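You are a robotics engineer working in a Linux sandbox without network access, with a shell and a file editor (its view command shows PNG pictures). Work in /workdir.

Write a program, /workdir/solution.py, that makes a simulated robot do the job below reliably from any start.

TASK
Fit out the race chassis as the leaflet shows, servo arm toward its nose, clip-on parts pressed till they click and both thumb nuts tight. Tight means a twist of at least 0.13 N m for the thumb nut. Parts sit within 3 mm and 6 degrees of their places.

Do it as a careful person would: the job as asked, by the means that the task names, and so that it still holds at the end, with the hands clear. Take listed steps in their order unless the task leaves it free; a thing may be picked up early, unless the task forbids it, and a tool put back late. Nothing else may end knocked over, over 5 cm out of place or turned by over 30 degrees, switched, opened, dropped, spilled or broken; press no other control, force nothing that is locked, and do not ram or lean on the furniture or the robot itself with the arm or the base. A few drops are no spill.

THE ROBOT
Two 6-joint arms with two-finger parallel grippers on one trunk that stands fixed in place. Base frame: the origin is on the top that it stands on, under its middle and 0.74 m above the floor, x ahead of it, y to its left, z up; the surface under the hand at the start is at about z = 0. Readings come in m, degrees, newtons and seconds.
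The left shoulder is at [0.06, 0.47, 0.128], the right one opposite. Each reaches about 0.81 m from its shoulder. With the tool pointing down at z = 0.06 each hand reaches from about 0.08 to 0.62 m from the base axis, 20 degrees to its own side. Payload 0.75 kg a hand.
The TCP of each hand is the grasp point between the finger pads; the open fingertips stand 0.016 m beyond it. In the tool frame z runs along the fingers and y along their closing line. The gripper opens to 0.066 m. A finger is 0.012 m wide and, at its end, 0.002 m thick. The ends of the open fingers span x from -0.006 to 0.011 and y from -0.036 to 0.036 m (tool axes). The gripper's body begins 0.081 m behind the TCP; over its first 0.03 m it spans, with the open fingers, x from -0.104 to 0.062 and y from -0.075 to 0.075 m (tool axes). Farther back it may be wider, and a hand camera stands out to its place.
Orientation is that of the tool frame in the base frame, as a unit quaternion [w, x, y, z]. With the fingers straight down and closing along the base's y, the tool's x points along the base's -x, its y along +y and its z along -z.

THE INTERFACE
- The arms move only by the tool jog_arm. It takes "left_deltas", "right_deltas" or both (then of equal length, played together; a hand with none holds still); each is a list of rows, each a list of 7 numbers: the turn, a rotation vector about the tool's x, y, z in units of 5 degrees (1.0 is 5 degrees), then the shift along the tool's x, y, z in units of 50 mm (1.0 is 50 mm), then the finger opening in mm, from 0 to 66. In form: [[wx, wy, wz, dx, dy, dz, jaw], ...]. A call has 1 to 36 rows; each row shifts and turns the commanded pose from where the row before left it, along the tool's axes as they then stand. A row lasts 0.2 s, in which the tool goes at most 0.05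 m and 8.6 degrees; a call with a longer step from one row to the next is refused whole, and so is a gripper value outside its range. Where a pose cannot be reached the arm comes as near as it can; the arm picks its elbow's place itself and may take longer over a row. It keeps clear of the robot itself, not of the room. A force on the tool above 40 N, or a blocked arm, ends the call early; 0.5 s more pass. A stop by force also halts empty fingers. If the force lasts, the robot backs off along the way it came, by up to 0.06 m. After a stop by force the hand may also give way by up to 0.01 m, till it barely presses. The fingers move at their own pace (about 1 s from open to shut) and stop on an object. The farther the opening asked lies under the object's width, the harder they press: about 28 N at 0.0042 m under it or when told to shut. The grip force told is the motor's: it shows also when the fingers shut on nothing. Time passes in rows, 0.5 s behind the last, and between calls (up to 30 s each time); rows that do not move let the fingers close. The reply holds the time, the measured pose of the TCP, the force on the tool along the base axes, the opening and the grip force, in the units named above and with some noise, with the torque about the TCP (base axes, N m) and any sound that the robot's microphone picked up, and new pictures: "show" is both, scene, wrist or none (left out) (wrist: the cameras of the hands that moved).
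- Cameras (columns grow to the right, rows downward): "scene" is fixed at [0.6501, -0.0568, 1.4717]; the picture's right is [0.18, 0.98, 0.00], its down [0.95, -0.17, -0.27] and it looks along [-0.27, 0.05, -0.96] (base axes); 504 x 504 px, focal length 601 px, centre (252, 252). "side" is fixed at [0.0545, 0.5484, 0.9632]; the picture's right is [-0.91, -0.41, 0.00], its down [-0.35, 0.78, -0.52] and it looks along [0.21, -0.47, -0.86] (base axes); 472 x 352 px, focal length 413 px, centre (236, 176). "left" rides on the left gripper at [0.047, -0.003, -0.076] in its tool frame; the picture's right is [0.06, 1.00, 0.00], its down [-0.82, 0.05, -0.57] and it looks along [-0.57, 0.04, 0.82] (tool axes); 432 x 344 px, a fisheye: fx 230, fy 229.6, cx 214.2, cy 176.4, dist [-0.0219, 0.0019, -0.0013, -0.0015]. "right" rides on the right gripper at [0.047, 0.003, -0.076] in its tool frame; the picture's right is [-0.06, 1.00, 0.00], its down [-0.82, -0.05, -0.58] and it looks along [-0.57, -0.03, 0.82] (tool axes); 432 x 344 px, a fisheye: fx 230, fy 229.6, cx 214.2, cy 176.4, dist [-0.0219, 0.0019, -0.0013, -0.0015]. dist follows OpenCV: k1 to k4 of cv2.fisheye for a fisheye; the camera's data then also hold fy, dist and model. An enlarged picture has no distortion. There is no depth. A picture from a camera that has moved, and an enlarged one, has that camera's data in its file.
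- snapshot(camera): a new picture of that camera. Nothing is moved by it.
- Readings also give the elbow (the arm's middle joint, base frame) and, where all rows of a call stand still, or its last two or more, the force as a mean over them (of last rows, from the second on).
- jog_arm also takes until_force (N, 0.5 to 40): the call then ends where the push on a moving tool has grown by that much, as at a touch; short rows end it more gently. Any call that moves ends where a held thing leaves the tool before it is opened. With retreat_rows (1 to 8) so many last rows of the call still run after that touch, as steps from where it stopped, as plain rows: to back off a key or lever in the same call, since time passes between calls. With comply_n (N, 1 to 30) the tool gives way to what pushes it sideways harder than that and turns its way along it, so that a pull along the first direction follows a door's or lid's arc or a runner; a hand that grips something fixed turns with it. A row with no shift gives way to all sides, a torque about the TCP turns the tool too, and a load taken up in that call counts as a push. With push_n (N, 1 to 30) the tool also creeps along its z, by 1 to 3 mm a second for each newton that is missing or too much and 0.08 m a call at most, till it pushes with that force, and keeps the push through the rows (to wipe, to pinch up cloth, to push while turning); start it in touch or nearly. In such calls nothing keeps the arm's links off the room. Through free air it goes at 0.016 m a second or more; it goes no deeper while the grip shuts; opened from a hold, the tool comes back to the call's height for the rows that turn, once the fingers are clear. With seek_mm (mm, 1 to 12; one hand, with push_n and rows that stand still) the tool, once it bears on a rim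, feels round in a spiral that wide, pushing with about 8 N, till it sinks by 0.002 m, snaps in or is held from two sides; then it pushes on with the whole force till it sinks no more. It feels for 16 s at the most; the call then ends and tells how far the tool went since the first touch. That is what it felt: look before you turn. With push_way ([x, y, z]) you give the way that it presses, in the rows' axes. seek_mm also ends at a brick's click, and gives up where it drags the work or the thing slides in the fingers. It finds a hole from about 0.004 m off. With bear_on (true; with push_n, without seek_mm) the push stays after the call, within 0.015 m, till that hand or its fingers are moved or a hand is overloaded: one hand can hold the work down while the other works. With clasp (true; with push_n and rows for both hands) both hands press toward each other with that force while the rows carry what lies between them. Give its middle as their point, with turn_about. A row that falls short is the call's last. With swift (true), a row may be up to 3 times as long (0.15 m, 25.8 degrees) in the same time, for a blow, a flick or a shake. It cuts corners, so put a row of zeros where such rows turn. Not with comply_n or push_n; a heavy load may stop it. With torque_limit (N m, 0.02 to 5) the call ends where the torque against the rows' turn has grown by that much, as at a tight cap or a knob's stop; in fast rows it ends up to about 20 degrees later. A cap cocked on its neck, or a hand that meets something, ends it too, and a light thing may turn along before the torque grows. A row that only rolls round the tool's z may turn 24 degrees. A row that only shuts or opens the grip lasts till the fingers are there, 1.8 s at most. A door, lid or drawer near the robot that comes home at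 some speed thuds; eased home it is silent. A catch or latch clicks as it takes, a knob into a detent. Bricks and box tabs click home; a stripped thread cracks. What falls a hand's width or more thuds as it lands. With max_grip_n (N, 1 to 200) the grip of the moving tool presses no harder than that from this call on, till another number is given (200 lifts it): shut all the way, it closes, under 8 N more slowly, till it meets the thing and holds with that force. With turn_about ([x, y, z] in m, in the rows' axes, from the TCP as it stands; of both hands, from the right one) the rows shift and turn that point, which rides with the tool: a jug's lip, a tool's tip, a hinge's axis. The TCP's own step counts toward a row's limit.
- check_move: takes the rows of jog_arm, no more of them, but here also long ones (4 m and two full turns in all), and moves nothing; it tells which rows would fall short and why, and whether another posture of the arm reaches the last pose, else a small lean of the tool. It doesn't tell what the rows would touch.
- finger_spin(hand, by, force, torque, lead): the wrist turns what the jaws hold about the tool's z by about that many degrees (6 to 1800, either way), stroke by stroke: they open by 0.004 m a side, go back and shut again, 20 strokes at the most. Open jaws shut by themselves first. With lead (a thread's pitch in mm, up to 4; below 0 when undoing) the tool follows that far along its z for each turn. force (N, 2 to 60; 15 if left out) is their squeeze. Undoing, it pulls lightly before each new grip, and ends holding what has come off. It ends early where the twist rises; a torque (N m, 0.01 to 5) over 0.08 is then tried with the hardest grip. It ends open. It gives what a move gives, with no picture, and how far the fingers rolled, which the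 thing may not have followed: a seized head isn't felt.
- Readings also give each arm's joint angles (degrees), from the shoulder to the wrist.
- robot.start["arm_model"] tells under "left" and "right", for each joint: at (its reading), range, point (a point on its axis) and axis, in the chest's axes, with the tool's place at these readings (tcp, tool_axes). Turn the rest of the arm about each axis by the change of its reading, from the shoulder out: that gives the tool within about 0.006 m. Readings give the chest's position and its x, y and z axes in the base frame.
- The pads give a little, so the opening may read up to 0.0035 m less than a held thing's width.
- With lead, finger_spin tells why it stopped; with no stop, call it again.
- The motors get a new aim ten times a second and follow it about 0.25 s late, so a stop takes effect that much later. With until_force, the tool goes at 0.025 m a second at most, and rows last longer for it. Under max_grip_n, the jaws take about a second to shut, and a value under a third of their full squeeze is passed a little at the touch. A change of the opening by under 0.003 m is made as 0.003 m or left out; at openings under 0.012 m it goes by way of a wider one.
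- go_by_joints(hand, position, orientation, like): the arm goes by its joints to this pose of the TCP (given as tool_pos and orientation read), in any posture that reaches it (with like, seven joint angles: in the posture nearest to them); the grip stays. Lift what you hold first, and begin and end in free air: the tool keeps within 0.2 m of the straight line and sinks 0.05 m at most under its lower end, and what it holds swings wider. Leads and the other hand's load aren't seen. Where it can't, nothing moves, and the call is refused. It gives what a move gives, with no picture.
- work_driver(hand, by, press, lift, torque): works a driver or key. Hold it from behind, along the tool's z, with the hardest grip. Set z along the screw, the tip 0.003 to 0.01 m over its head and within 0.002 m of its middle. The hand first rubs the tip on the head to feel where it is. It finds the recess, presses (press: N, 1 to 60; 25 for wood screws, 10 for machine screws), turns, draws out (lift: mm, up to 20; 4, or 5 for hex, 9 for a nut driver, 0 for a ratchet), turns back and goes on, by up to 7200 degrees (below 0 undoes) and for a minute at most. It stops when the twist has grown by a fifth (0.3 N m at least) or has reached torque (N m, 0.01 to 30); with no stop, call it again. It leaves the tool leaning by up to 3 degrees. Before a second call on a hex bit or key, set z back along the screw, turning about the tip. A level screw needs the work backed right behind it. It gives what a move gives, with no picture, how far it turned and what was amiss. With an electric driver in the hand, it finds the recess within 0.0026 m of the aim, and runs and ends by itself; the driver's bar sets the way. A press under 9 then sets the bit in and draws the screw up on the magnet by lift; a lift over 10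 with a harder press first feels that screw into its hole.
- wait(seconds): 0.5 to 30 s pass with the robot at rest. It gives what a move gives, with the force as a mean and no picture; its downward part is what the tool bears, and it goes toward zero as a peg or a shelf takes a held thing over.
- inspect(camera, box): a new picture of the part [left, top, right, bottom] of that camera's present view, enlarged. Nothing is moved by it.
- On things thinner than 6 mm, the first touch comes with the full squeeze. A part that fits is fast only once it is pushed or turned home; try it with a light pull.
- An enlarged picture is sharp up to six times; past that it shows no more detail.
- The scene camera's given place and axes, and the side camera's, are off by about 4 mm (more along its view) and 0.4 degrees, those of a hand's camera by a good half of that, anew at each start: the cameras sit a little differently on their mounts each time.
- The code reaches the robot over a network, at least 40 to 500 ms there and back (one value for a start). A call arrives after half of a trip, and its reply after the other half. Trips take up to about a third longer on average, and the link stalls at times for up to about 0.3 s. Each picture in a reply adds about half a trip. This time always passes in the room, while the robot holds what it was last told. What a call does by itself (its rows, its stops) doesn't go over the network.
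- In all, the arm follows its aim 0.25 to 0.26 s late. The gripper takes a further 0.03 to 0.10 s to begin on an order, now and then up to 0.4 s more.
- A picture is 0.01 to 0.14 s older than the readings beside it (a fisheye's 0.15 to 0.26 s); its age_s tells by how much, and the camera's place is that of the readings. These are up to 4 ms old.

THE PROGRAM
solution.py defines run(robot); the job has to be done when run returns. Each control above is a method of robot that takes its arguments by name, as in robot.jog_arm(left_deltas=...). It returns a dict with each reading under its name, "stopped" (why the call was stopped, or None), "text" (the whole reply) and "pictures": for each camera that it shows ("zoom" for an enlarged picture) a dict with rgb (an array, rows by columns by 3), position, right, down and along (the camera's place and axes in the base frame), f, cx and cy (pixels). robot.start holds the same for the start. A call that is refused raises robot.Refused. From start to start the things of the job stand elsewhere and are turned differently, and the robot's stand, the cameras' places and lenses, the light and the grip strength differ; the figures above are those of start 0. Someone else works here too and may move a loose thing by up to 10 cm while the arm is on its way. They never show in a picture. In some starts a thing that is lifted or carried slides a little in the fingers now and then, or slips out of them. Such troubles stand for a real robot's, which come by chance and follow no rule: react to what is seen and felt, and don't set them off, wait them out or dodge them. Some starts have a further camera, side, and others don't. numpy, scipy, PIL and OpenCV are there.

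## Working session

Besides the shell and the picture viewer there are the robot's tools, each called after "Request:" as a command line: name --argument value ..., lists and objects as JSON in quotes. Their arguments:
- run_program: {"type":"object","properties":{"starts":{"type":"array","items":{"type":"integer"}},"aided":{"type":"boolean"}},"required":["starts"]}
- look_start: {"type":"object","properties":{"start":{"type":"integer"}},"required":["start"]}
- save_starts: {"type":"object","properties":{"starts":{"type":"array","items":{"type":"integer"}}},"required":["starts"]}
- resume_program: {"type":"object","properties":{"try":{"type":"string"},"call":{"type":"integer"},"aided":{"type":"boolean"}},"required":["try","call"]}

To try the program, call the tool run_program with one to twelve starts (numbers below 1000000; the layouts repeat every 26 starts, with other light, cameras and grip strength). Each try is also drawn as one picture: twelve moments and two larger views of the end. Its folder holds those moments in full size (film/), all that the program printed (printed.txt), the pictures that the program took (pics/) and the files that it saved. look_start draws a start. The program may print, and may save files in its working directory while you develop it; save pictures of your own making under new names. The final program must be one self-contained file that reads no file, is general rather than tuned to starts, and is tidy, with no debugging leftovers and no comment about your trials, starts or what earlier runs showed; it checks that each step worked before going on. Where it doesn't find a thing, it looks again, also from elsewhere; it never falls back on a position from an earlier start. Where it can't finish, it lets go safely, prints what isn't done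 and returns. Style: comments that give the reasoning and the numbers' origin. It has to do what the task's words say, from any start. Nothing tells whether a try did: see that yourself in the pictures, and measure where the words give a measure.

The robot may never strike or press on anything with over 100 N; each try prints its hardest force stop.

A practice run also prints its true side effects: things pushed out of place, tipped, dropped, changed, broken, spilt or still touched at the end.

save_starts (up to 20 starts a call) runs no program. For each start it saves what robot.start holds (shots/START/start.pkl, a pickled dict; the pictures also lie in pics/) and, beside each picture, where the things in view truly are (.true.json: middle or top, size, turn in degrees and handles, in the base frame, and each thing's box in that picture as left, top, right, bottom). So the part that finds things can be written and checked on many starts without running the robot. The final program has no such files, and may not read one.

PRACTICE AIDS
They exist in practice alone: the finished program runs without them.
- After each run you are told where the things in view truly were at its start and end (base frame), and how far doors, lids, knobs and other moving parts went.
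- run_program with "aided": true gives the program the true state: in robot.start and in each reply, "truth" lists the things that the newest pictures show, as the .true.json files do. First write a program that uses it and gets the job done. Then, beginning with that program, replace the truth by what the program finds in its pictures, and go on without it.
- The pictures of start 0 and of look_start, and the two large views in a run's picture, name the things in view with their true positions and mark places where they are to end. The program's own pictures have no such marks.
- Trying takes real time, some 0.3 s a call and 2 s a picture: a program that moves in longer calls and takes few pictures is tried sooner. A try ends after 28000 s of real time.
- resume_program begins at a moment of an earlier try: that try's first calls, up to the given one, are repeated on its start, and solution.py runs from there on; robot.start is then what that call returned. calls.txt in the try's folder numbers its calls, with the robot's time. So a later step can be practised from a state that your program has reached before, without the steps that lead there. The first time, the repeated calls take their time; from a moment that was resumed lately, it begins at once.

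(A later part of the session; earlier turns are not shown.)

```bash
cd /workdir; cp -r src /tmp/src_ctx11a; cat src/i_planning.py; cat src/j_bench.py
```

```text
# ----------------------------------------------------------------------------
# Planning: which hand takes a part, how, and whether it has to be set down on the way.
# Costs have no unit; 1 is about a lean of 20 degrees at the seat.
# ----------------------------------------------------------------------------

BACK_OFF = 38.0     # from so far before a grasp, the camera sees the whole part past the fingers
EXTRA_LEG = 4.0     # the cost of setting a part down and taking it anew
COLLISION = 100.0
HEADINGS = [turn(Z * yaw) for yaw in range(0, 360, 30)]


def resting(part, attitude, spot):
    """The pose in which a part, turned thus, lies on the table with its middle over a spot."""
    low = apply(attitude, part.shape.corners)[:, 2].min()
    return shift(*(spot - apply(attitude, part.shape.middle)[:2]), -low) @ attitude


def tilt_of(T):
    return angle(T[:3, 2], Z)


class Station:
    """A pose of a part, with the things round it, at which a hand takes or leaves it.

    seat: the pose in the chassis' frame, if it is the part's seat.
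    onward: the cost of getting from here to the seat.
    rests: the pose that the part comes to when it is let go here.
    """

    def __init__(self, part, T, things, seat=None):
        self.part, self.T, self.things, self.seat = part, T, things, seat
        self.tools, self.known, self.onward, self.rests = T @ part.grasps, {}, 0.0, T

    def lean_costs(self, arm, tools):
        """Beyond 56 degrees of lean, the gripper's body comes down to the table."""
        tilts = np.degrees(np.arccos(np.clip(-tools[..., 2, 2], -1, 1)))
        wrists = tools[..., :3, 3] - WRIST * tools[..., :3, 2] - arm.shoulder
        near = (np.linalg.norm(wrists, axis=-1) < length(UPPER_ARM) + FOREARM) & (tilts < 56)
        costs = (tilts / (30 if self.seat is None else 20)) ** 2 + (np.maximum(tilts - 40, 0) / 10) ** 2
        return np.where(near, costs, np.inf)

    def judge(self, arm, tool, width):
        """The cost of a tool pose for its tight spots, and the opening to come or go with."""
        if self.seat is None:
            plays, away = (14, 7), tool @ shift(z=-20)
        else:
            plays, away = (6, 4), shift(z=self.part.entry + 6) @ tool
        q, q_away = arm.solve(tool), arm.solve(away)
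        if q is None or q_away is None:
            return np.inf, None
        options = []
        for rank, play in enumerate(plays):
            jaw = min(OPEN, width + play)
            room = clearance(apply(tool, hand_points(jaw)), self.things)
            options.append((rank + 0.3 * max(0.0, 4 - room) ** 2 + COLLISION * (room < 0.6), jaw))
            if room > 3:
                break
        cost, jaw = min(options)
        if self.seat is None and cost < COLLISION:
            hover = apply(tool @ shift(z=-BACK_OFF), hand_points(OPEN))
            cost += COLLISION * (clearance(np.r_[hover, hover + 25 * Z, hover + 50 * Z], self.things) < 2)
        # A nearly stretched elbow places the tool badly, and a wrist near its end leaves no play.
        stretch, twist = (50 if self.seat is None else 58) - min(q[2], q_away[2]), abs(q[5]) - 140
        return cost + (max(0.0, stretch) / 8) ** 2 + (max(0.0, twist) / 20) ** 2, jaw

    def cost(self, arm, k):
        if (arm, k) not in self.known:
            self.known[arm, k] = self.judge(arm, self.tools[k], self.part.widths[k])
        return self.known[arm, k][0]


Move = collections.namedtuple('Move', 'cost arm grasp source target', defaults=[None] * 4)


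def best_move(arms, source, targets, limit=COLLISION, dislikes=0.0):
    """The cheapest way to carry a part from one station to any of the others in one grasp."""
    part, best = source.part, Move(limit)
    if not targets:
        return best
    rough = np.array([[target.lean_costs(arm, target.tools) + target.onward for target in targets]
                      + source.lean_costs(arm, source.tools) for arm in arms]) + part.dislikes + dislikes
    # A frail grip is kept for short ways, and can't press a part home.
    rough += part.frail * np.array([[0.1 * length(gap(target.T, source.T)[3:]) if target.seat is None
                                     else COLLISION] for target in targets])
    for flat in np.argsort(rough, axis=None):
        a, t, k = np.unravel_index(flat, rough.shape)
        cost = rough[a, t, k]
        if cost >= best.cost:
            break
        if part.fits_fingers(k):
            for station in (source, targets[t]):
                cost += station.cost(arms[a], k) if cost < best.cost else 0
            if cost < best.cost:
                best = Move(cost, arms[a], k, source, targets[t])
    return best


class Route:
    """The ways of a part to its seat: straight, or by way of a free spot on the table.

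    A part on its side is stood up by taking it with a lean one way and leaving it with a
    lean the other way. If there is no room for that, it is first laid on a spot as it is.
    """

    def __init__(self, arms, part, things, chassis, spots):
        self.arms, self.part, self.things, self.spots = arms, part, things, spots
        self.seats = [Station(part, chassis @ seat, things, seat) for seat in part.seats]
        self.uprights = functools.cache(lambda spot: self.stages(pose(), spot, self.seats, 8))

    def station(self, attitude, spot, onward=0.0):
        station = Station(self.part, resting(self.part, pose(attitude[:3, :3]), np.array(spot)), self.things)
        station.onward = onward
        return station

    def stages(self, attitude, spot, further, limit):
        """The headings of a part on a spot from which one of the further stations is in reach."""
        stations = []
        for heading in HEADINGS:
            station = self.station(heading @ attitude, spot)
            move = best_move(self.arms, station, further, limit)
            station.onward = EXTRA_LEG + move.cost
            stations += [station] if move.arm else []
        return stations

    def nearly_uprights(self, spot):
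        """Let go within 20 degrees of upright, a part drops flat: none tips over short of 39."""
        stations = list(self.uprights(spot))
        for level, tilt in itertools.product(self.uprights(spot), tipped(20, 4, 1)):
            stations.append(self.station(level.T @ tilt, spot, level.onward + 1))
            stations[-1].rests = level.T
        return stations

    def first_move(self, source, dislikes):
        """The spots are weighed in their order, and only while the best way so far is a dear one."""
        best, tilt = best_move(self.arms, source, self.seats, COLLISION, dislikes), tilt_of(source.T)

        def better(stations):
            move = best_move(self.arms, source, stations, best.cost, dislikes)
            return move if move.arm else best

        for rank, spot in enumerate(self.spots):
            if best.cost > EXTRA_LEG + 1 + 2 * rank:
                best = better(self.nearly_uprights(spot) if tilt > 60 else self.uprights(spot))
        for rank, spot in enumerate(self.spots):
            if best.cost > 4 * EXTRA_LEG + 2 * rank and tilt > 30:
                for attitude in [source.T] if abs(tilt - 90) < 15 and best.arm else self.part.sides:
                    best = better(self.stages(attitude, spot, self.nearly_uprights(spot), 25))
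        # Out of a nook, any way of lying on the open table is a step forward.
        if best.arm is None:
            best = better(self.anyhow())
        return best

    def anyhow(self):
        return [self.station(heading @ attitude, spot, EXTRA_LEG + tilt_of(attitude) / 10)
                for attitude in [pose()] + tipped(90, 4, 1) + tipped(180, 1, 1)
                for heading in HEADINGS for spot in self.spots]

    def destination(self, load, planned=None):
        """Where to take a part as it now lies in the hand: as planned, if that will still do."""
        def cost(station):
            tool = station.T @ inv(load.T)
            lean = station.lean_costs(load.arm, tool)
            return station.onward + lean + (station.judge(load.arm, tool, load.width)[0] if lean < np.inf else 0)

        if planned is not None and cost(planned) < COLLISION:
            return planned
        return min(([] if planned is None else [planned] + self.seats) + self.anyhow(), key=cost)
# ----------------------------------------------------------------------------
# The bench: finding out where everything is. That is done with the hand cameras; the fixed
# ones are too far off to show the small parts well, and only tell where something has fallen.
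# ----------------------------------------------------------------------------

class Trouble(Exception):
    """A step didn't work, and has to be tried anew."""


class GivenUp(Exception):
    """The job can't be finished."""


def obstacle(*solids):
    return Shape([prism(outline, low, high, 'any', axis, edges='') for outline, low, high, axis in solids])


TABLE = obstacle((rect(2000, 2000), -50, 0, 2))
POLE = obstacle((disc(110), 0, 45, 2), (rect(60, 60), 0, 900, 2))
ARM_FOOT = obstacle((disc(220), 0, 45, 2), (disc(160), 45, 220, 2))
# From the chassis: the leaflet on its stand behind the jig (a wedge that keeps the hand's
# body off it), the wiring chart at the far left, and the back wall.
FURNITURE = obstacle(([(205, 45), (275, 280), (370, 45)], -235, 270, 1),
                     (rect(230, 320, at=(225, 750)), 0, 270, 2), (rect(100, 2000, at=(460, 0)), 0, 900, 2))
BOARDS = [Shape([box(x, y, 0, 6, 'brass', edges='high')], 4) for x, y in [(270, 160), (320, 176)]]

# Middles of the pictures that cover the boards, and then the bench round them, from the chassis.
NEAR_TILES = [(x, y * side) for side in (1, -1) for x, y in [(-55, 260), (125, 260), (125, 420), (-55, 420)]]
FAR_TILES = [(x, y * side) for side in (-1, 1) for x, y in
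             [(170, 520), (20, 520), (-120, 520), (240, 350), (-190, 270), (-200, 90), (200, 90)]]


@functools.cache
def fingers(jaw):
    return Shape(finger_pieces(jaw))


def fingers_of(arm, tool=None):
    return fingers(round(arm.width)), arm.tool if tool is None else tool


def unlikeliness(spot, part):
    """How badly a patch's size suits a part. A patch that is cut off may be any amount too small."""
    if spot.colour != part.colour:
        return np.inf
    excess = math.log(spot.area / part.area)
    misfit = abs(excess) if spot.whole else 0.7 + max(excess, -0.3 * excess)
    # Labels and shadows also pass for grey, so the coloured parts are settled first.
    return misfit + 0.3 * (spot.colour == 'grey')


class Bench:
    def __init__(self, robot):
        self.robot, self.sounds = robot, []
        self.arms = [Arm(robot, 'left', self.sounds), Arm(robot, 'right', self.sounds)]
        self.frame, self.chassis = Shape(chassis_pieces(), 3), None
        self.parts, self.boards, self.active = kit(), [], self.arms[1]
        self.outlooks, self.surveyed = {}, []

    def note(self, *words):  # DEBUG
        pass  # DEBUG
    show = keep = note  # DEBUG

    # What is known

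    def place_of(self, part):
        return part.T if part.seat is None else self.chassis @ part.seat

    def objects(self, but=None):
        """The chassis and the parts, each as a shape with its pose."""
        return [(self.frame, self.chassis)] + [(p.shape, self.place_of(p)) for p in self.parts
                                               if p is not but and self.place_of(p) is not None]

    def near(self, point, but=None):
        return [(shape, T) for shape, T in self.objects(but)
                if length(apply(T, shape.middle) - point) < 130 + shape.radius]

    def obstacles(self, but=None, ground=0.0):
        """All that a hand must keep off; ground lifts the table and the boards."""
        return ([(shape, shift(z=ground) @ T) for shape, T in [(TABLE, pose())] + self.boards]
                + [(POLE, pose()), (FURNITURE, shift(*self.chassis[:2, 3]))]
                + [(ARM_FOOT, shift(*arm.shoulder[:2])) for arm in self.arms] + self.objects(but))

    def missing(self):
        return [part for part in self.parts if self.place_of(part) is None]

    # Getting a view

    def use(self, arm):
        """Only one arm at a time is out over the bench."""
        if self.active is not arm:
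            self.park(self.active)
        self.active = arm
        return arm

    @staticmethod
    def park(arm):
        arm.travel(shift(210, -450 * arm.side, 250) @ upright(0), jaw=OPEN)

    def arm_for(self, point):
        return min(self.arms, key=lambda arm: length(point - arm.shoulder))

    def face(self, arm, point, distance, slant, heading):
        """Brings the camera to bear on a point from this heading (0: from the shoulder), or near it."""
        things, bearing = self.obstacles(), math.degrees(math.atan2(*(point - arm.shoulder)[1::-1]))
        for off, more in sorted(grid(steps(160, 20), steps(30, 10)), key=lambda c: abs(c[0]) + 2.5 * abs(c[1])):
            T = arm.viewpoint(point, distance, bearing + heading + off, slant + more)
            hand = apply(T, hand_points(OPEN))
            # Parts that aren't found yet stand 50 mm high at the most.
            if arm.solve(T) is not None and hand[:, 2].min() > 58 and clearance(hand, things) > 9:
                # A short way beyond the chassis' ends needs no detour upward.
                stay_low = (length(gap(T, arm.tool)[3:]) < 200
                            and min(abs(U[1, 3] - self.chassis[1, 3]) for U in (T, arm.tool)) > 250)
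                self.use(arm).travel(T, OPEN, min(TRAVEL_HEIGHT, T[2, 3]) if stay_low else TRAVEL_HEIGHT)
                return True
        return False

    def pictures_of(self, arm, point, size, distance, slant, headings):
        return [arm.zoom(point, size) for heading in headings if self.face(arm, point, distance, slant, heading)]

    # The chassis and the boards

    def find_chassis(self, arm):
        """Looks over the middle of the bench, and from elsewhere if the chassis isn't there."""
        for y, yaw, slant in [(0, 55, 40), (0, 30, 30), (-120, 55, 40), (120, 55, 40)]:
            point = np.array([340, y, CHASSIS_HEIGHT])
            T = arm.viewpoint(point, 400, yaw * arm.side, slant)
            if arm.solve(T) is None:
                continue
            arm.travel(T, OPEN)
            picture = arm.zoom(point, 600)
            yaws = range(0, 360, 5) if self.chassis is None else turn_of(self.chassis)[2] + steps(10, 5)
            found = search(self.frame, [shift(*point) @ turn(Z * a) for a in yaws],
                           grid(steps(100, 4), steps(160, 4), [0]), [picture.overhead(point, 760, 1.25)],
                           2.5, stride=3)
            seen = max((fit(self.frame, T, [picture], 12, (3, 3, 3, 10, 10, 10)) for _, T in found),
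                       key=lambda f: f.support)
            self.note('overview', arm.name, seen.support, seen.T[:3, 3])  # DEBUG
            if seen.support > 0.5:
                return picture, seen
        raise Trouble("the chassis can't be found")

    def calibrate(self):
        """Looks at the chassis from all round with both hands, and fits the arms to what they see."""
        sightings = []

        def add(arm, picture, seen):
            sightings.append((arm, arm.reading, inv(picture.frame) @ seen.T, seen.information))
            self.chassis = calibrate(self.arms, seen.T if self.chassis is None else self.chassis,
                                     self.frame.middle, sightings)

        for arm in self.arms:
            add(arm, *self.find_chassis(self.use(arm)))
            own = -arm.side
            for k, (yaw, slant, distance, y) in enumerate(CALIBRATION_VIEWS):
                points = [self.chassis[:3, 3] + (-inward / 3, (y + inward) * own, 10) for inward in range(0, 161, 20)]
                for point in points:
                    T = arm.viewpoint(point, distance, yaw * own, slant)
                    if arm.solve(T) is not None:
                        arm.travel(T)
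                        picture = arm.zoom(point, 260)
                        guess = slide(self.frame, self.chassis, picture, point, 75 if k < 3 else 30)
                        seen = fit(self.frame, guess, [picture], 14, (3, 3, 3, 10, 10, 10))
                        self.note('cal', arm.name, seen.support)  # DEBUG
                        if seen.support > 0.5:
                            add(arm, picture, seen)
                        break

    def find_board(self, arm):
        """The board on this arm's side of the chassis, if there is one."""
        point = np.r_[self.chassis[:2, 3] + (10, -315 * arm.side), 6]
        for heading in (0, 50, -50):
            for picture in self.pictures_of(arm, point, 460, 400, 20, [heading]):
                plan, fits = picture.overhead(point, 640, 1.25), []
                for board in BOARDS:
                    poses = [shift(*point[:2]) @ turn(Z * a) for a in steps(30, 2.5)]
                    for _, T in search(board, poses, grid(steps(90, 3), steps(90, 3), [0]), [plan], 2.5, keep=2):
                        fits.append((fit(board, T, [picture], 10, (0.5, 0.5, 5, 9, 9, 1), [fingers_of(arm)]), board))
                seen, board = max(fits, key=lambda f: weight_of(f[0]))
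                self.note('board', seen.support, BOARDS.index(board), gap(seen.T, shift(*point[:2])))  # DEBUG
                self.show([picture], board, seen.T)  # DEBUG
                if seen.support > 0.45:
                    return [(board, shift(*seen.T[:2, 3]) @ turn(Z * turn_of(seen.T)[2]))]
        return []

    def look_at_chassis(self, arm, part, also_hiding=()):
        """Renews the chassis' pose, as this camera sees it from where it is now."""
        seat = apply(self.chassis, part.seats[0][:3, 3])
        point = seat + unit((arm.eye[:3, 3] - seat) * (1, 1, 0)) * 15
        picture = arm.zoom(point, 190)
        others = [fingers_of(arm), *also_hiding] + self.objects()[1:]
        seen = fit(self.frame, self.chassis, [picture], 9, (0.25, 0.25, 0.5, 1.5, 1.5, 1), others)
        if seen.support < 0.7:
            # The chassis has some play on its jig; a wall's width off, half of its edges still fit.
            poses = [self.chassis @ turn(Z * a) for a in steps(5, 1)]
            for _, T in search(self.frame, poses, grid(steps(14, 1), steps(14, 1), [0]), [picture], 0.9, others):
                again = fit(self.frame, T, [picture], 9, (0.25, 0.25, 1.5, 3, 3, 1), others)
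                seen = again if again.support > seen.support + 0.04 else seen
        self.note('chassis', seen.support, round(seen.count), gap(seen.T, self.chassis, part.seats[0][:3, 3]))  # DEBUG
        self.show([picture], self.frame, seen.T, others)  # DEBUG
        self.keep('chassis', part.name, self.chassis, picture)  # DEBUG
        self.chassis = seen.T
        return picture

    # The parts

    def spots_at(self, place):
        """The patches in one picture of 270 mm round a place on the bench."""
        point = np.r_[place[:2], 15]
        arm, spots = self.arm_for(point), []
        for picture in self.pictures_of(arm, point, 270, 320, 20, [0]):
            spots += spots_in(picture, silhouette(picture, [(self.frame, self.chassis), fingers_of(arm)], 4), 15)
            self.show([picture], None, None)  # DEBUG
            self.keep('tile', picture, arm.tool, self.chassis)  # DEBUG
        return spots

    def in_range(self, point):
        """Whether a point lies on the bench's bare top; other things, and a green mat, lie beyond."""
        x, y = point[:2] - self.chassis[:2, 3]
        return point[0] > -20 and x < 330 and -600 < y < 540

    def explains(self, spot):
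        """Whether a patch belongs to a part that is found already."""
        eye = spot.picture.frame[:3, 3]
        behind = spot.picture.on_level(spot.picture.project(spot.place), -5)
        return any(shape.hides(apply(inv(T), eye), apply(inv(T), [behind]), grow=2)[0]
                   for shape, T in self.objects()[1:])

    def identify(self, arm, point, parts, reach, aloft=False):
        """Takes a close look at a point, and notes which of these parts lies there, and how."""
        radius = max(part.shape.radius for part in parts)

        def look(headings):
            return self.pictures_of(arm, point, 2 * (radius + reach) + 20, 150 + radius, 32, headings)

        pictures = look((-45, 45))
        if not pictures:
            return None
        others, fits = self.near(point, parts[0]), []
        # Most parts lie flat, so that is tried for all of them before anything else.
        for stages, part in itertools.product((slice(1), slice(1, None)), parts):
            fits += [(seen, part) for seen in recognise(part, pictures, point, reach, others, aloft, stages)]
            seen, part = max(fits, key=lambda f: weight_of(f[0]))
            if seen.support > part.clear + 0.15:
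                break
        self.note('identify', [p.name for p in parts], part.name, seen.support, apply(seen.T, part.shape.middle), tilt_of(seen.T))  # DEBUG
        self.keep('identify', [p.name for p in parts], point, reach, pictures, part.name, seen.T)  # DEBUG
        share = max(colour_share(part, seen.T, picture, [(fingers(OPEN), picture.frame @ inv(arm.mount))])
                    for picture in pictures)
        self.note('   colour', share, part.share)  # DEBUG
        if seen.support < part.clear or share < 0.6 * part.share:
            self.show(pictures, part.shape, seen.T)  # DEBUG
            return None
        seen, in_doubt = which_way(part, seen.T, pictures, others)
        if in_doubt:
            pictures += look((135, -135))
            seen, _ = which_way(part, seen.T, pictures, others)
        self.note('   way', seen.support, in_doubt, tilt_of(seen.T), turn_of(seen.T)[2])  # DEBUG
        self.show(pictures, part.shape, seen.T)  # DEBUG
        part.is_at(seen.T)
        part.seen_by = {arm}
        return part

    def search_at(self, places, patience):
        """Looks over these places, and then closely at the patches that may be missing parts."""
        spots = [spot for place in places for spot in self.spots_at(place)]
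        centres, tried = [place[:2] for place in places], []
        while spots and self.missing():
            def rank(spot):
                # The leaflet is full of small drawings, so what lies about there comes last.
                x, y = spot.place[:2] - self.chassis[:2, 3]
                return (min(unlikeliness(spot, part) for part in self.missing())
                        + 0.25 * (self.arm_for(spot.place) is not self.active)
                        + 0.8 * (x > 170 and -235 < y < 270))

            spot = min(spots, key=rank)
            if rank(spot) > patience:
                return
            spots.remove(spot)
            if not self.in_range(spot.place) or self.explains(spot) or any(
                    length(spot.place - place) < 15 for place in tried):
                continue
            if not spot.whole and min(length(spot.place[:2] - centre) for centre in centres) > 60:
                centres.append(spot.place[:2])
                spots += self.spots_at(spot.place) if len(centres) < len(places) + 6 else []
                continue
            kinds = {part.name: part for part in self.missing()[::-1]}.values()
            parts = sorted((part for part in kinds if unlikeliness(spot, part) < rank(spot) + 0.7),
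                           key=lambda part: unlikeliness(spot, part))
            # The less of a part a patch covers, the farther it may lie from its middle.
            reach = 9 + parts[0].shape.radius * (0.25 + max(0.0, 0.8 - spot.area / parts[0].area))
            self.note('spot', spot.colour, spot.place, round(spot.area), spot.whole, rank(spot))  # DEBUG
            if not self.identify(self.arm_for(spot.place), spot.place, parts, reach):
                tried.append(spot.place)

    def take_stock(self):
        middle = self.chassis[:2, 3]
        self.boards = [board for arm in self.arms[::-1] for board in self.find_board(arm)]
        self.search_at([middle + tile for tile in NEAR_TILES], 1.6)

    def look_on_seat(self, arm, part):
        point = apply(self.chassis @ part.seats[0], part.shape.middle + Z * part.entry / 2)
        if self.face(arm, point, 150 + part.shape.radius, 32, 0):
            self.look_at_chassis(arm, part)
        return self.identify(arm, point, [part], 12, aloft=True)

    def survey(self):
        """The fixed cameras' pictures of the chassis and its jig, with both hands out of the way."""
        self.park(self.active)
        corners, pictures = apply(self.chassis, grid((-160, 160), (-250, 220), (-28, 70))), []
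        for name, data in self.robot.start['pictures'].items():
            if name in ('scene', 'side'):
                whole = Picture(data, camera_pose(data))
                pixels = np.clip(whole.project(corners), 0, whole.size).astype(int)
                box = self.outlooks.setdefault(name, np.r_[pixels.min(0), pixels.max(0)].tolist())
                if min(box[2] - box[0], box[3] - box[1]) > 40:
                    data = self.robot.inspect(camera=name, box=box)['pictures']['zoom']
                    pictures.append(Picture(data, camera_pose(data)))
        return pictures

    def resting_places(self, part, picture, pixel):
        """Points on a line of sight, 20 mm apart or more; first those at which a part is borne."""
        points = np.array([picture.on_level(pixel, height) for height in range(125, 4, -3)])
        sunk = points - Z * np.ptp(part.shape.corners, axis=0).min() / 2
        things, places = [(TABLE, pose())] + self.boards + self.objects(part), []
        gaps = np.array([clearance(point[None], things) for point in sunk])
        for point in points[np.argsort(np.maximum(np.abs(gaps), 2), kind='stable')]:
            if all(length(point - place) > 20 for place in places):
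                places.append(point)
        return places[:3]

    def look_on_chassis(self, part):
        """Looks closely at what has changed on the chassis and its jig since the part was taken."""
        clues = []
        for before, after in zip(self.surveyed, self.survey()):
            # The chassis shows how far off the camera's told place is.
            guess = slide(self.frame, self.chassis, before, self.chassis[:3, 3], 21)
            seen = fit(self.frame, guess, [before], 8, (0.5, 0.5, 1, 5, 5, 2), self.objects()[1:])
            after.frame = self.chassis @ inv(seen.T) @ before.frame
            grain = length(after.frame[:3, 3] - self.chassis[:3, 3]) / after.f
            self.keep('survey', part.name, before, after, self.chassis)  # DEBUG
            for weight, pixel in changes(before, after):
                places = self.resting_places(part, after, pixel)
                clues += [(weight * grain ** 2 * 0.4 ** rank, place) for rank, place in enumerate(places)]
        tried = []
        for weight, place in sorted(clues, key=lambda clue: -clue[0]):
            if part.T is None and len(tried) < 5 and all(length(place - other) > 12 for other in tried):
                tried.append(place)
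                self.note('clue', round(weight), place)  # DEBUG
                self.identify(self.arm_for(place), place, [part], 10 + part.shape.radius / 3, aloft=True)

    def look_for(self, part):
        """Searches where a part was last seen, then round there, then all over the bench."""
        middle, rounds = self.chassis[:2, 3], []
        if part.last_seen is not None:
            last = part.last_seen[:2]
            if length(last - apply(self.chassis @ part.seats[0], part.shape.middle)[:2]) < 30:
                self.look_on_seat(self.active, part)
            rounds = [[last], list(last + grid((-90, 90), (-90, 90))), list(middle + NEAR_TILES)]
        if part.T is None and part.dropped:
            self.look_on_chassis(part)
        for places in rounds + [[middle + tile] for tile in FAR_TILES] + [list(middle + NEAR_TILES)]:
            if part.T is None:
                self.search_at(places, 1.6)
        if part.T is None and not part.dropped:
            # It may have fallen unnoticed, or have been laid on the jig.
            part.dropped = True
            self.look_for(part)
        if part.T is None:
            raise GivenUp(f"the {part.name} can't be found")
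```

```bash
cd /workdir; cat src/k_job.py
```

```text
# ----------------------------------------------------------------------------
# The job
# ----------------------------------------------------------------------------

# The wrist turns from -STROKE to STROKE with a nut, which is one call; the fingers pass the
# nut at this opening.
STROKE, NUT_OPENING = 145.0, 27.0
# A nut is tight from 0.13 N m on, and the pads slip on it at about 0.2 N m. The studs are M5.
TWIST, PITCH = 0.15, 0.8
# The pads' friction holds a push of this share of the squeeze.
HOLDING = 0.56
# A firm squeeze would shoot a part away if a frail grip lost it.
FRAIL_SQUEEZE = 8
# Where a part catches, further tries go this far aside (tool axes); the camera judges x worst.
ASIDES = [(0, 0), (0.9, 0), (-0.9, 0), (0, 1), (0, -1), (1.7, 0), (-1.7, 0)]


class Load:
    """A part between the fingers, and its pose T in the tool's frame."""

    def __init__(self, arm, part, T, width, frail):
        self.arm, self.part, self.width, self.frail = arm, part, width, frail
        self.T = self.expected = T

    @property
    def is_held(self):
        return self.arm.width > max(self.width - 7, 0.6)

    def thing(self):
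        return self.part.shape, self.arm.tool @ self.T

    def fit_to(self, picture, others):
        """Fits the part to a picture whose camera is posed in the tool's frame.

        One picture tells the distance badly, so the pose that is expected from the pick counts
        for much, unless the part has clearly slid along the pads or turned between them.
        """
        shape = self.part.shape
        best = steady = fit(shape, self.expected, [picture], 12, (1.2, 2, 1.5, 0.6, 0.7, 0.6), others)
        poses = [nudge(self.T, np.r_[0, pitch, 0, 0, 0, 0], PAD) @ turn(Z * spin)
                 for pitch in steps(24, min(8, 130 / shape.radius)) for spin in self.part.spins]
        found = search(shape, poses, grid(steps(10, 1), [0], steps(13, 1)), [picture], 0.6, others, keep=3)
        for T in [self.T] + [T for _, T in found]:
            slid = fit(shape, T, [picture], 12, (1.2, 5, 1.2, 3, 0.7, 3), others)
            if slid.support > max(steady.support + 0.04, best.support):
                best, self.expected = slid, slid.T
        self.T = best.T
        return best


def misfit(part, T, seat):
    """How far a part is off its seat: sideways and upward (mm), and its turn (degrees)."""
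    error = gap(inv(seat) @ T, pose(), part.shape.middle)
    # Any turn about its own axis is right for what is round.
    counts = {'nut': (1, 1, 0), 'motor': (0, 1, 1)}.get(part.name, 1)
    return length(error[3:5]), error[5], length(error[:3] * counts)


def has_entered(part, T, seat):
    """Whether a part is past what it could catch on, so that a push would take it home."""
    sideways, upward, turned = misfit(part, T, seat)
    # Beside its stud, a nut would be 11 mm off at least.
    return (sideways < (9 if part.name == 'nut' else 4) and turned < 8
            and -5 < upward - part.rest < 0.6 * (part.entry - part.rest))


class Job(Bench):
    def __init__(self, robot):
        super().__init__(robot)
        self.load, self.doubts, self.troubles = None, [], (Trouble, Stopped, robot.Refused)

    # Planning

    def route_of(self, part):
        """Parts are laid aside between the pole and the jig, where both hands reach the table."""
        x, others = (self.chassis[0, 3] - 132 + 55) / 2, self.objects(part)[1:] + self.boards
        spots = [(x, 0), (x + 10, 100), (x + 10, -100), (x + 25, 200), (x + 25, -200)]
        free = [spot for spot in spots if all(
            shape.distance(apply(inv(T), [(*spot, 6)]))[0] > part.shape.radius + 8 for shape, T in others)]
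        return Route(self.arms, part, self.obstacles(part), self.chassis, free or spots)

    def plan(self, route, failed):
        """The next move of a part; failed: the grasps that have gone wrong."""
        part = route.part
        # Heights are seen to 2 mm only, but the part shows where the ground under it is.
        ground = clearance(apply(part.T, part.shape.corners), [(TABLE, pose())] + self.boards)
        source = Station(part, part.T, self.obstacles(part, ground if abs(ground) < 4 else 0))
        dislikes = sum(3.0 * (np.linalg.norm(part.grasps[:, :3, :3] - part.grasps[k, :3, :3], axis=(1, 2)) < 0.5)
                       for k in failed)
        move = route.first_move(source, dislikes)
        if move.arm is None:
            raise Trouble('there is no way to take it')
        self.note('plan', part.name, move.arm.name, 'stage %.0f' % tilt_of(move.target.T) if move.target.seat is None else 'seat', move.cost, 'lean', part.leans[move.grasp], 'pad', apply(part.grasps[move.grasp], PAD), 'w', part.widths[move.grasp], 'ground', ground, 'tilts', 180 - tilt_of(move.source.tools[move.grasp]), 180 - tilt_of(move.target.tools[move.grasp]))  # DEBUG
        return move

    # Taking

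    def check_place(self, arm, part):
        """Looks once more from just before the grasp, where the camera errs as the fingers do."""
        shape, point = part.shape, apply(part.T, part.shape.middle)
        picture = arm.zoom(point, 2 * shape.radius + 30)
        others = self.near(point, part) + [fingers_of(arm)]
        found = search(shape, [part.T], grid(steps(7, 0.7), steps(7, 0.7), [0]), [picture], 0.6, others)
        seen = max((fit(shape, T, [picture], 12, (1.5, 1.5, 1.5, 2, 2, 0.8), others)
                    for T in [part.T, found[0][1]]), key=lambda f: f.support)
        self.note('hover', seen.support, gap(seen.T, part.T, shape.middle))  # DEBUG
        self.show([picture], shape, seen.T)  # DEBUG
        if seen.support < part.clear:
            raise Trouble("it isn't where it was")
        part.is_at(seen.T)

    def look_in_hand(self):
        load = self.load
        arm, part = load.arm, load.part
        if not load.is_held:
            raise Trouble('it has slipped out')
        point = apply(arm.tool @ load.T, part.shape.middle)
        picture = arm.zoom(point, 2 * part.shape.radius + 22)
        picture.frame = arm.mount
        others = [(shape, inv(arm.tool) @ T) for shape, T in self.near(point, part) + [fingers_of(arm)]]
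        before, expected = load.T, load.expected  # DEBUG
        seen = load.fit_to(picture, others)
        self.note('in hand', seen.support, gap(seen.T, before, part.shape.middle), 'SLID' if load.expected is not expected else '', round(arm.width, 1))  # DEBUG
        self.show([picture], part.shape, seen.T, others)  # DEBUG
        self.keep('hand', part.name, before, expected, picture, arm.width, seen.T)  # DEBUG
        if seen.support < 0.7 * part.clear:
            raise Trouble("it isn't seen between the fingers")

    def way_out(self):
        """How far the load has to be drawn aside from under something, before it can go up."""
        load = self.load
        points = np.r_[apply(load.T, load.part.shape.point[::3]), hand_points(load.width)]
        points, things = apply(load.arm.tool, points), self.objects(load.part)
        least = min(clearance(points, things), 0) - 1

        def is_free(start, end):
            way = np.linspace(start, end, math.ceil(length(end - start) / 2.5) + 1)
            return all(clearance(points + step, things) > least for step in way)

        for distance in range(0, 91, 15):
            for heading in HEADINGS[:1 + 11 * (distance > 0)]:
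                aside = heading[:3, 0] * distance + 4 * Z
                if is_free(4 * Z, aside) and is_free(aside, aside + 100 * Z):
                    # The margin makes up for the 1 mm that was allowed for.
                    return heading[:3, 0] * (distance + 6) * (distance > 0)
        return np.zeros(3)

    def pick(self, part, move):
        arm, grasp, width = self.use(move.arm), part.grasps[move.grasp], part.widths[move.grasp]
        arm.travel(arm.raised(part.T @ grasp @ shift(z=-BACK_OFF), 0), OPEN)
        self.check_place(arm, part)
        tool = part.T @ grasp
        # The aim is put right while the fingertips are still 3 mm short of the part.
        depth = apply(inv(tool) @ part.T, part.shape.corners)[:, 2].min() - TIP[2]
        over = tool @ shift(z=max(depth - 3, -20))
        arm.glide(over, pace=8, jaw=move.source.known[arm, move.grasp][1])
        arm.settle(over, within=1)
        arm.glide(tool @ shift(z=-1), pace=4, free=False)
        arm.settle(tool, tries=3)
        self.note('at grasp', gap(arm.tool, tool, TIP))  # DEBUG
        if length(gap(arm.tool, tool, TIP)[3:]) > 3.5:
            raise Trouble("the fingers don't get round it")
        frail = part.frail[move.grasp]
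        if frail:
            room = apply(tool, hand_points(arm.jaw))[:, 2].min() - apply(part.T, part.shape.corners)[:, 2].min()
            arm.press(shift(z=-room - 0.5) @ tool, 1.5, TIP)
            self.note('grounded', room, gap(arm.tool, tool, TIP))  # DEBUG
        arm.ease()
        reached = arm.tool
        arm.set_jaw(0, FRAIL_SQUEEZE if frail else 200)
        self.note('width', arm.width, width, arm.reply[arm.name + '_grip_force'])  # DEBUG
        if not max(width - 4.5, 0.6) < arm.width < width + 4:
            raise Trouble('the fingers missed it')
        # The pads square the part up; only its place along them and its lean stay as they were.
        off = gap(inv(reached) @ part.T, inv(grasp), apply(grasp, PAD))
        self.load = Load(arm, part, nudge(inv(grasp), off * (0, 1, 0, 1, 0, 1), PAD), width, frail)
        part.T = None
        aside = self.way_out()
        if aside.any():
            self.note('way out', aside)  # DEBUG
            arm.lift(4)
            arm.glide(shift(*aside) @ arm.tool, pace=4, free=False)
        arm.lift(30)
        self.look_in_hand()

    # Leaving

    def carrying_height(self, T):
        """A frail grip may well lose its load, so that goes as low as the things round it allow."""
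        load = self.load
        points = np.r_[apply(load.T, load.part.shape.corners), hand_points(load.width)]
        for height in (45, 75, 110) if load.frail else ():
            if all(clearance(apply(load.arm.place(q), points), self.obstacles(load.part)) > 8
                   for q in load.arm.sweep(T, height)):
                return height
        return TRAVEL_HEIGHT

    def carry(self, route, target):
        """Takes the load to just above a station; to another one, if it slides too far for that."""
        load = self.load
        for _ in range(4):
            target, before = route.destination(load, target), load.T
            height = 15 if target.seat is None else load.part.entry + 10
            tool = load.arm.raised(shift(z=height) @ target.T @ inv(load.T), 0)
            load.arm.travel(tool, height=self.carrying_height(tool))
            self.look_in_hand()
            if load.part.shape.apart(load.T, before) < 2.5 or route.destination(load, target) is target:
                break
        return target

    def let_go(self, play):
        load, self.load = self.load, None
        load.part.T, load.part.seen_by = load.arm.tool @ load.T, set()
        load.arm.ease(bearing=True)
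        load.arm.set_jaw(load.width + play)
        load.arm.lift(30)

    def set_down(self, station):
        load, T = self.load, station.T
        arm, held = load.arm, load.T
        arm.glide(shift(z=5) @ T @ inv(held), pace=4)
        arm.settle(shift(z=4) @ T @ inv(held), held[:3, 3], within=1.5, tries=2)
        arm.press(shift(z=-1) @ T @ inv(held), 0.5 if load.frail else 3, held[:3, 3])
        self.note('set down', gap(arm.tool @ held, T))  # DEBUG
        self.let_go(14)
        load.part.T = station.rests

    @property
    def clicked(self):
        """A clip snaps as it takes, and pops if it is pulled off again."""
        return self.sounds[-1:] == ['snap']

    def look_past_load(self, seat):
        """Looks at a seat that the load would hide, with the hand moved aside by up to 50 mm."""
        load = self.load
        arm, part = load.arm, load.part
        over = shift(z=part.entry + 12) @ self.chassis @ seat @ inv(load.T)
        points = apply(self.chassis, [p for p in self.frame.point if length(p - seat[:3, 3]) < 35])

        def hidden(tool):
            eye, things = apply(tool, arm.mount[:3, 3]), [(part.shape, tool @ load.T), fingers_of(arm, tool)]
            covered = [shape.hides(apply(inv(T), eye), apply(inv(T), points), 3) for shape, T in things]
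            return np.any(covered, 0).sum() + 0.1 * length(gap(tool, over)[3:])

        tools = [shift(x, y) @ over for x, y in grid(steps(50, 12.5), steps(50, 12.5))]
        arm.glide(over, pace=6, free=False)
        arm.glide(min((T for T in tools if arm.solve(T) is not None), key=hidden, default=over), pace=6)
        self.look_at_chassis(arm, part, [load.thing()])
        arm.glide(over, pace=6)

    def look_under_load(self):
        load = self.load
        if not load.part.hides_seat:
            self.look_at_chassis(load.arm, load.part, [load.thing()])

    def hover(self, seat, aside):
        """Brings the load to just above its seat, judging both afresh as it comes down."""
        load = self.load
        arm, part = load.arm, load.part
        if part.hides_seat:
            self.look_past_load(seat)
        for height in (part.entry + 5, part.entry + 1.5):
            if height < part.entry + 2:
                self.look_in_hand()
            self.look_under_load()
            tool = self.chassis @ seat @ shift(z=height) @ inv(load.T) @ shift(*aside)
            arm.glide(tool, pace=3)
            arm.settle(tool, load.T[:3, 3])
            self.note('over seat', gap(arm.tool @ load.T, self.chassis @ seat))  # DEBUG

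    def insert(self, seat):
        """Lowers the load onto its seat and presses it in; lifts it and tries anew if it catches."""
        load = self.load
        arm, part = load.arm, load.part
        for aside in ASIDES:
            if not self.clicked:
                self.hover(seat, aside)
            tool = self.chassis @ seat @ shift(z=part.rest) @ inv(load.T) @ shift(*aside)
            for force in part.forces:
                # Going on where the part slides in the fingers would only set them on its host.
                if force < HOLDING * arm.squeeze and arm.tool[2, 3] > tool[2, 3] - 1.5:
                    arm.press(tool, force, load.T[:3, 3])
                    self.note('pressed', force, gap(arm.tool @ load.T, self.chassis @ seat), np.array(arm.reply[arm.name + '_contact_force']), self.sounds)  # DEBUG
                if self.clicked:
                    return
            arm.ease(bearing=True)
            self.look_in_hand()
            self.look_under_load()
            self.note('seated', *misfit(part, arm.tool @ load.T, self.chassis @ seat))  # DEBUG
            if self.clicked or has_entered(part, arm.tool @ load.T, self.chassis @ seat):
                return
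            arm.lift(part.entry + 8 - misfit(part, arm.tool @ load.T, self.chassis @ seat)[1])
            self.look_in_hand()
        raise Trouble("it doesn't go onto its seat")

    def upright_arm(self, point):
        """The arm that reaches a point with the least lean."""
        return self.use(max(self.arms, key=lambda arm: tilt_of(arm.standing(point, 0))
                            + 0.5 * (arm is self.active)))

    def press_home(self, part, seat):
        """Presses a clip from above with shut fingers, harder than a grip can.

        The part tilts till it lies flush with the fingertips, and jams from 7 degrees on;
        so the tool stands as upright as it can, and pushes along its own axis.
        """
        rise = part.entry + 4
        top = apply(self.chassis @ seat, (0, 0, part.shape.corners[:, 2].max()))
        arm = self.upright_arm(top + rise * Z)
        arm.travel(arm.standing(top + (rise + 10) * Z, 0), OPEN)
        self.look_at_chassis(arm, part)
        top = apply(self.chassis @ seat, (0, 0, part.shape.corners[:, 2].max()))
        over = arm.standing(top + rise * Z, 0)
        arm.set_jaw(0)
        arm.glide(over, pace=4)
        arm.settle(over, within=0.6)
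        arm.press(shift(z=-rise) @ over, 2, TIP)
        touching, joints = arm.aim, arm.joints
        for force in (10, 17, 22, 26):
            if not self.clicked:
                arm.play([touching + arm.yield_to(joints, over[:3, 2] * force, TIP)], hold=1)
                self.note('top press', arm.name, force, gap(arm.tool, shift(z=-rise) @ over, TIP), np.array(arm.reply[arm.name + '_contact_force']), self.sounds)  # DEBUG
        arm.ease()
        arm.lift(30)
        arm.set_jaw(40)

    def sits(self, part, seat, proud=0.0, askew=5.0):
        """Whether a part that was let go sits as it should; in doubt it is seen from more sides.

        Part and chassis are seen from the same posture, so that the arm's errors drop out.
        proud, askew: how far it may stand above its seat (mm), and be turned (degrees).
        """
        def is_right(T):
            sideways, upward, turned = misfit(part, T, self.chassis @ seat)
            self.note('sits', sideways, upward, turned)  # DEBUG
            return math.hypot(sideways, upward - np.clip(upward, 0, proud)) < 2.5 and turned < askew

        arm, shape, part.T = self.active, part.shape, self.chassis @ seat
        point = apply(part.T, shape.middle)
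        for heading in (None, -45, 45):
            if heading is None or self.face(arm, point, 150 + shape.radius, 32, heading):
                self.look_at_chassis(arm, part)
                picture = arm.zoom(point, 2 * shape.radius + 24)
                others = self.near(point, part) + [fingers_of(arm)]
                seen = max((fit(shape, self.chassis @ seat @ turn(Z * spin), [picture], 12,
                                (2, 2, 2, 1.5, 1.5, 1.2), others) for spin in part.spins), key=lambda f: f.support)
                self.note('on seat', seen.support)  # DEBUG
                self.show([picture], shape, seen.T, others)  # DEBUG
                if seen.support > part.clear + 0.05 and is_right(seen.T):
                    return True
        if not self.look_on_seat(arm, part):
            raise Trouble("it isn't seen on its seat")
        return is_right(part.T)

    # The nuts

    def look_at_nut(self, arm, part):
        """The nut's pose on its stud; it is upright there, at any height and spin."""
        shape, stud = part.shape, self.chassis @ part.seats[0]
        picture, others = arm.zoom(apply(stud, (0, 0, 8)), 48), [fingers_of(arm)]
        shifts = grid(steps(8, 0.7), steps(8, 0.7), np.arange(-1, 8, 1.4))
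        # Ribs that are matched to their neighbours fit fairly well too, so each spin gets its own fit.
        found = [search(shape, [stud @ turn(Z * spin)], shifts, [picture], 0.35, others)[0][1]
                 for spin in part.spins]
        seen = max((fit(shape, T, [picture], reach, (0.3, 0.3, 5, 2, 2, 3), others)
                    for T in found for reach in (8, 4)), key=lambda f: f.support)
        self.note('nut', seen.support, gap(seen.T, stud))  # DEBUG
        self.show([picture], part.shape, seen.T, others)  # DEBUG
        self.keep('nut', stud, picture, arm.tool, arm.width)  # DEBUG
        if seen.support < part.clear:
            part.T, part.seat = self.place_of(part), None
            raise Trouble("it isn't on its stud")
        # The strokes make the chassis creep, and the nut shows by how much.
        self.chassis = shift(*gap(seen.T, stud)[3:5]) @ self.chassis
        return seen.T

    def grip_nut(self, arm, part):
        """Grips the nut, and returns how high it still stands above its seat.

        The grip is centred anew for each stroke, or it would drag the chassis along.
        """
        nut = self.look_at_nut(arm, part)
        height = misfit(part, nut, self.chassis @ part.seat)[1]
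        tool = arm.standing(apply(nut, (0, 0, 4.5)), -STROKE)
        if arm.tool[2, 3] > tool[2, 3] + 8:
            arm.settle(shift(z=11) @ tool, within=1)
            arm.glide(tool, pace=4, free=False)
        arm.settle(tool, tries=4)
        arm.ease()
        arm.set_jaw(0)
        if abs(arm.width - 18) > 3:
            raise Trouble('the fingers missed it')
        if height > part.rest - PITCH:
            # The thread takes a nut only under a light push.
            arm.press(arm.tool, 1.5, TIP)
        # The joints creep to their aim while the wrist turns, and must not lift the chassis by
        # the nut. So the aim has no lead for friction, and bears down with 3 N to cover its error.
        arm.set_aim(arm.idle_aim() + arm.yield_to(arm.joints, -3 * Z, TIP))
        return height

    def stroke(self, arm):
        """Turns the nut till its twist stops the wrist; returns after how many degrees, if it did."""
        start, stopped_at = arm.tool, None
        try:
            arm.roll(STROKE, torque_limit=TWIST)
        except Stopped as stop:
            if 'torque' not in str(stop):
                raise
            stopped_at = arm.joints[5] * arm.side + STROKE
        self.note('stroke', stopped_at, gap(arm.tool, start, TIP)[3:], arm.width, arm.reply[arm.name + '_ft_torque'][2])  # DEBUG
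        if length(gap(arm.tool, start, TIP)[3:5]) > 3.5 and stopped_at is None:
            raise Trouble('the fingers rolled off it')
        arm.ease()
        arm.set_jaw(NUT_OPENING)
        arm.roll(-STROKE)
        return stopped_at

    def tighten(self, part):
        """Runs a nut down: six turns of 0.8 mm take eight strokes.

        It is tight once it is seen to be down (to 3 mm, as one picture can tell), and the
        twist has stopped two strokes on end, the second within the wrist's own give of 35 degrees.
        """
        stud = apply(self.chassis, part.seat[:3, 3])
        arm = self.upright_arm(stud + 10 * Z)
        arm.travel(arm.standing(stud + 30 * Z, -STROKE), NUT_OPENING)
        self.look_at_chassis(arm, part)
        stops = []
        for _ in range(18):
            height = self.grip_nut(arm, part)
            stopped_at = self.stroke(arm)
            stops = [] if stopped_at is None else stops + [stopped_at]
            if len(stops) > 1 and stopped_at < 35 and height < 3:
                return arm.lift(20)
        raise Trouble("it doesn't get tight")

    # One part after the other

    def make_sure_of(self, part, seat):
        """Finishes with a part that lies on its seat. One that stays loose is taken and put on anew."""
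        if part.clips and not self.clicked:
            # A clip that takes askew stays so, and the press may turn it by another degree or two.
            if not self.sits(part, seat, 0.6 * part.entry, 3.5):
                return
            self.press_home(part, seat)
        sits, silent = part.name == 'nut' or self.sits(part, seat), part.clips and not self.clicked
        part.silent_tries += silent
        if sits and not silent:
            part.seat = seat
        elif sits and part.silent_tries > 2 or self.clicked:
            part.seat = seat
            self.doubts.append(f'the {part.name} ' + ('gave no click' if silent else 'clicked, but looks askew'))

    def recover(self, part):
        """Frees the hand: a part that is still held is laid on the table, not dropped."""
        arm, load = self.active, self.load
        if load is not None and load.is_held and not self.clicked:
            with contextlib.suppress(*self.troubles):
                route = self.route_of(part)
                self.set_down(self.carry(route, route.destination(load)))
        if self.load is not None:
            part.T, part.dropped = arm.tool @ load.T, True
        if part.T is not None:
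            part.last_seen = apply(part.T, part.shape.middle)
        self.load = part.T = None
        with contextlib.suppress(*self.troubles):
            arm.ease(bearing=True)
            arm.set_jaw(max(arm.jaw, arm.width + 8))
            arm.lift(30)

    def move_on(self, part, failed):
        """Takes a loose part one leg further; failed collects the grasps that go wrong."""
        if part.T is None:
            self.look_for(part)
            for seat in part.seats:
                if has_entered(part, part.T, self.chassis @ seat):
                    return self.make_sure_of(part, seat)
        route = self.route_of(part)
        move = self.plan(route, failed)
        if move.arm not in part.seen_by:
            seen_by, point = part.seen_by, apply(part.T, part.shape.middle)
            aloft = apply(part.T, part.shape.corners)[:, 2].min() > 8
            if not self.identify(move.arm, point, [part], 12, aloft):
                raise Trouble("it isn't where it was")
            part.seen_by |= seen_by
            return
        self.sounds.clear()
        failed.append(move.grasp)
        self.pick(part, move)
        failed.pop()
        target = self.carry(route, move.target)
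        if target.seat is None:
            return self.set_down(target)
        self.insert(target.seat)
        self.let_go(6)
        self.make_sure_of(part, target.seat)

    def fit_part(self, part):
        failed = []
        self.sounds.clear()
        self.surveyed = []
        for _ in range(20):
            try:
                self.surveyed = self.surveyed or self.survey()
                if part.seat is None:
                    self.move_on(part, failed)
                if part.seat is not None:
                    if part.name == 'nut':
                        self.tighten(part)
                    return
            except self.troubles as trouble:
                print(f'{part.name}: {trouble}; trying again')
                self.recover(part)
        raise GivenUp(f"the {part.name} won't go on")

    def get_ready(self):
        for _ in range(3):
            try:
                self.calibrate()
                return self.take_stock()
            except self.troubles as trouble:
                print(f'{trouble}; trying again')
        raise GivenUp("the bench can't be made out")

    def do(self):
        left = list(self.parts)
        try:
            self.get_ready()
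            while left:
                self.fit_part(left[0])
                left.pop(0)
        except Exception as reason:
            # Whatever has gone wrong, the hand still lets go and clears away.
            import traceback; traceback.print_exc()  # DEBUG
            self.doubts.append(f"{reason}; not fitted: {', '.join(part.name for part in left)}")
            if self.load is not None:
                self.recover(self.load.part)
        with contextlib.suppress(*self.troubles):
            self.park(self.active)
        print('Not done: ' + '; '.join(self.doubts) if self.doubts else 'The chassis is fitted out.')


def run(robot):
    Job(robot).do()
```

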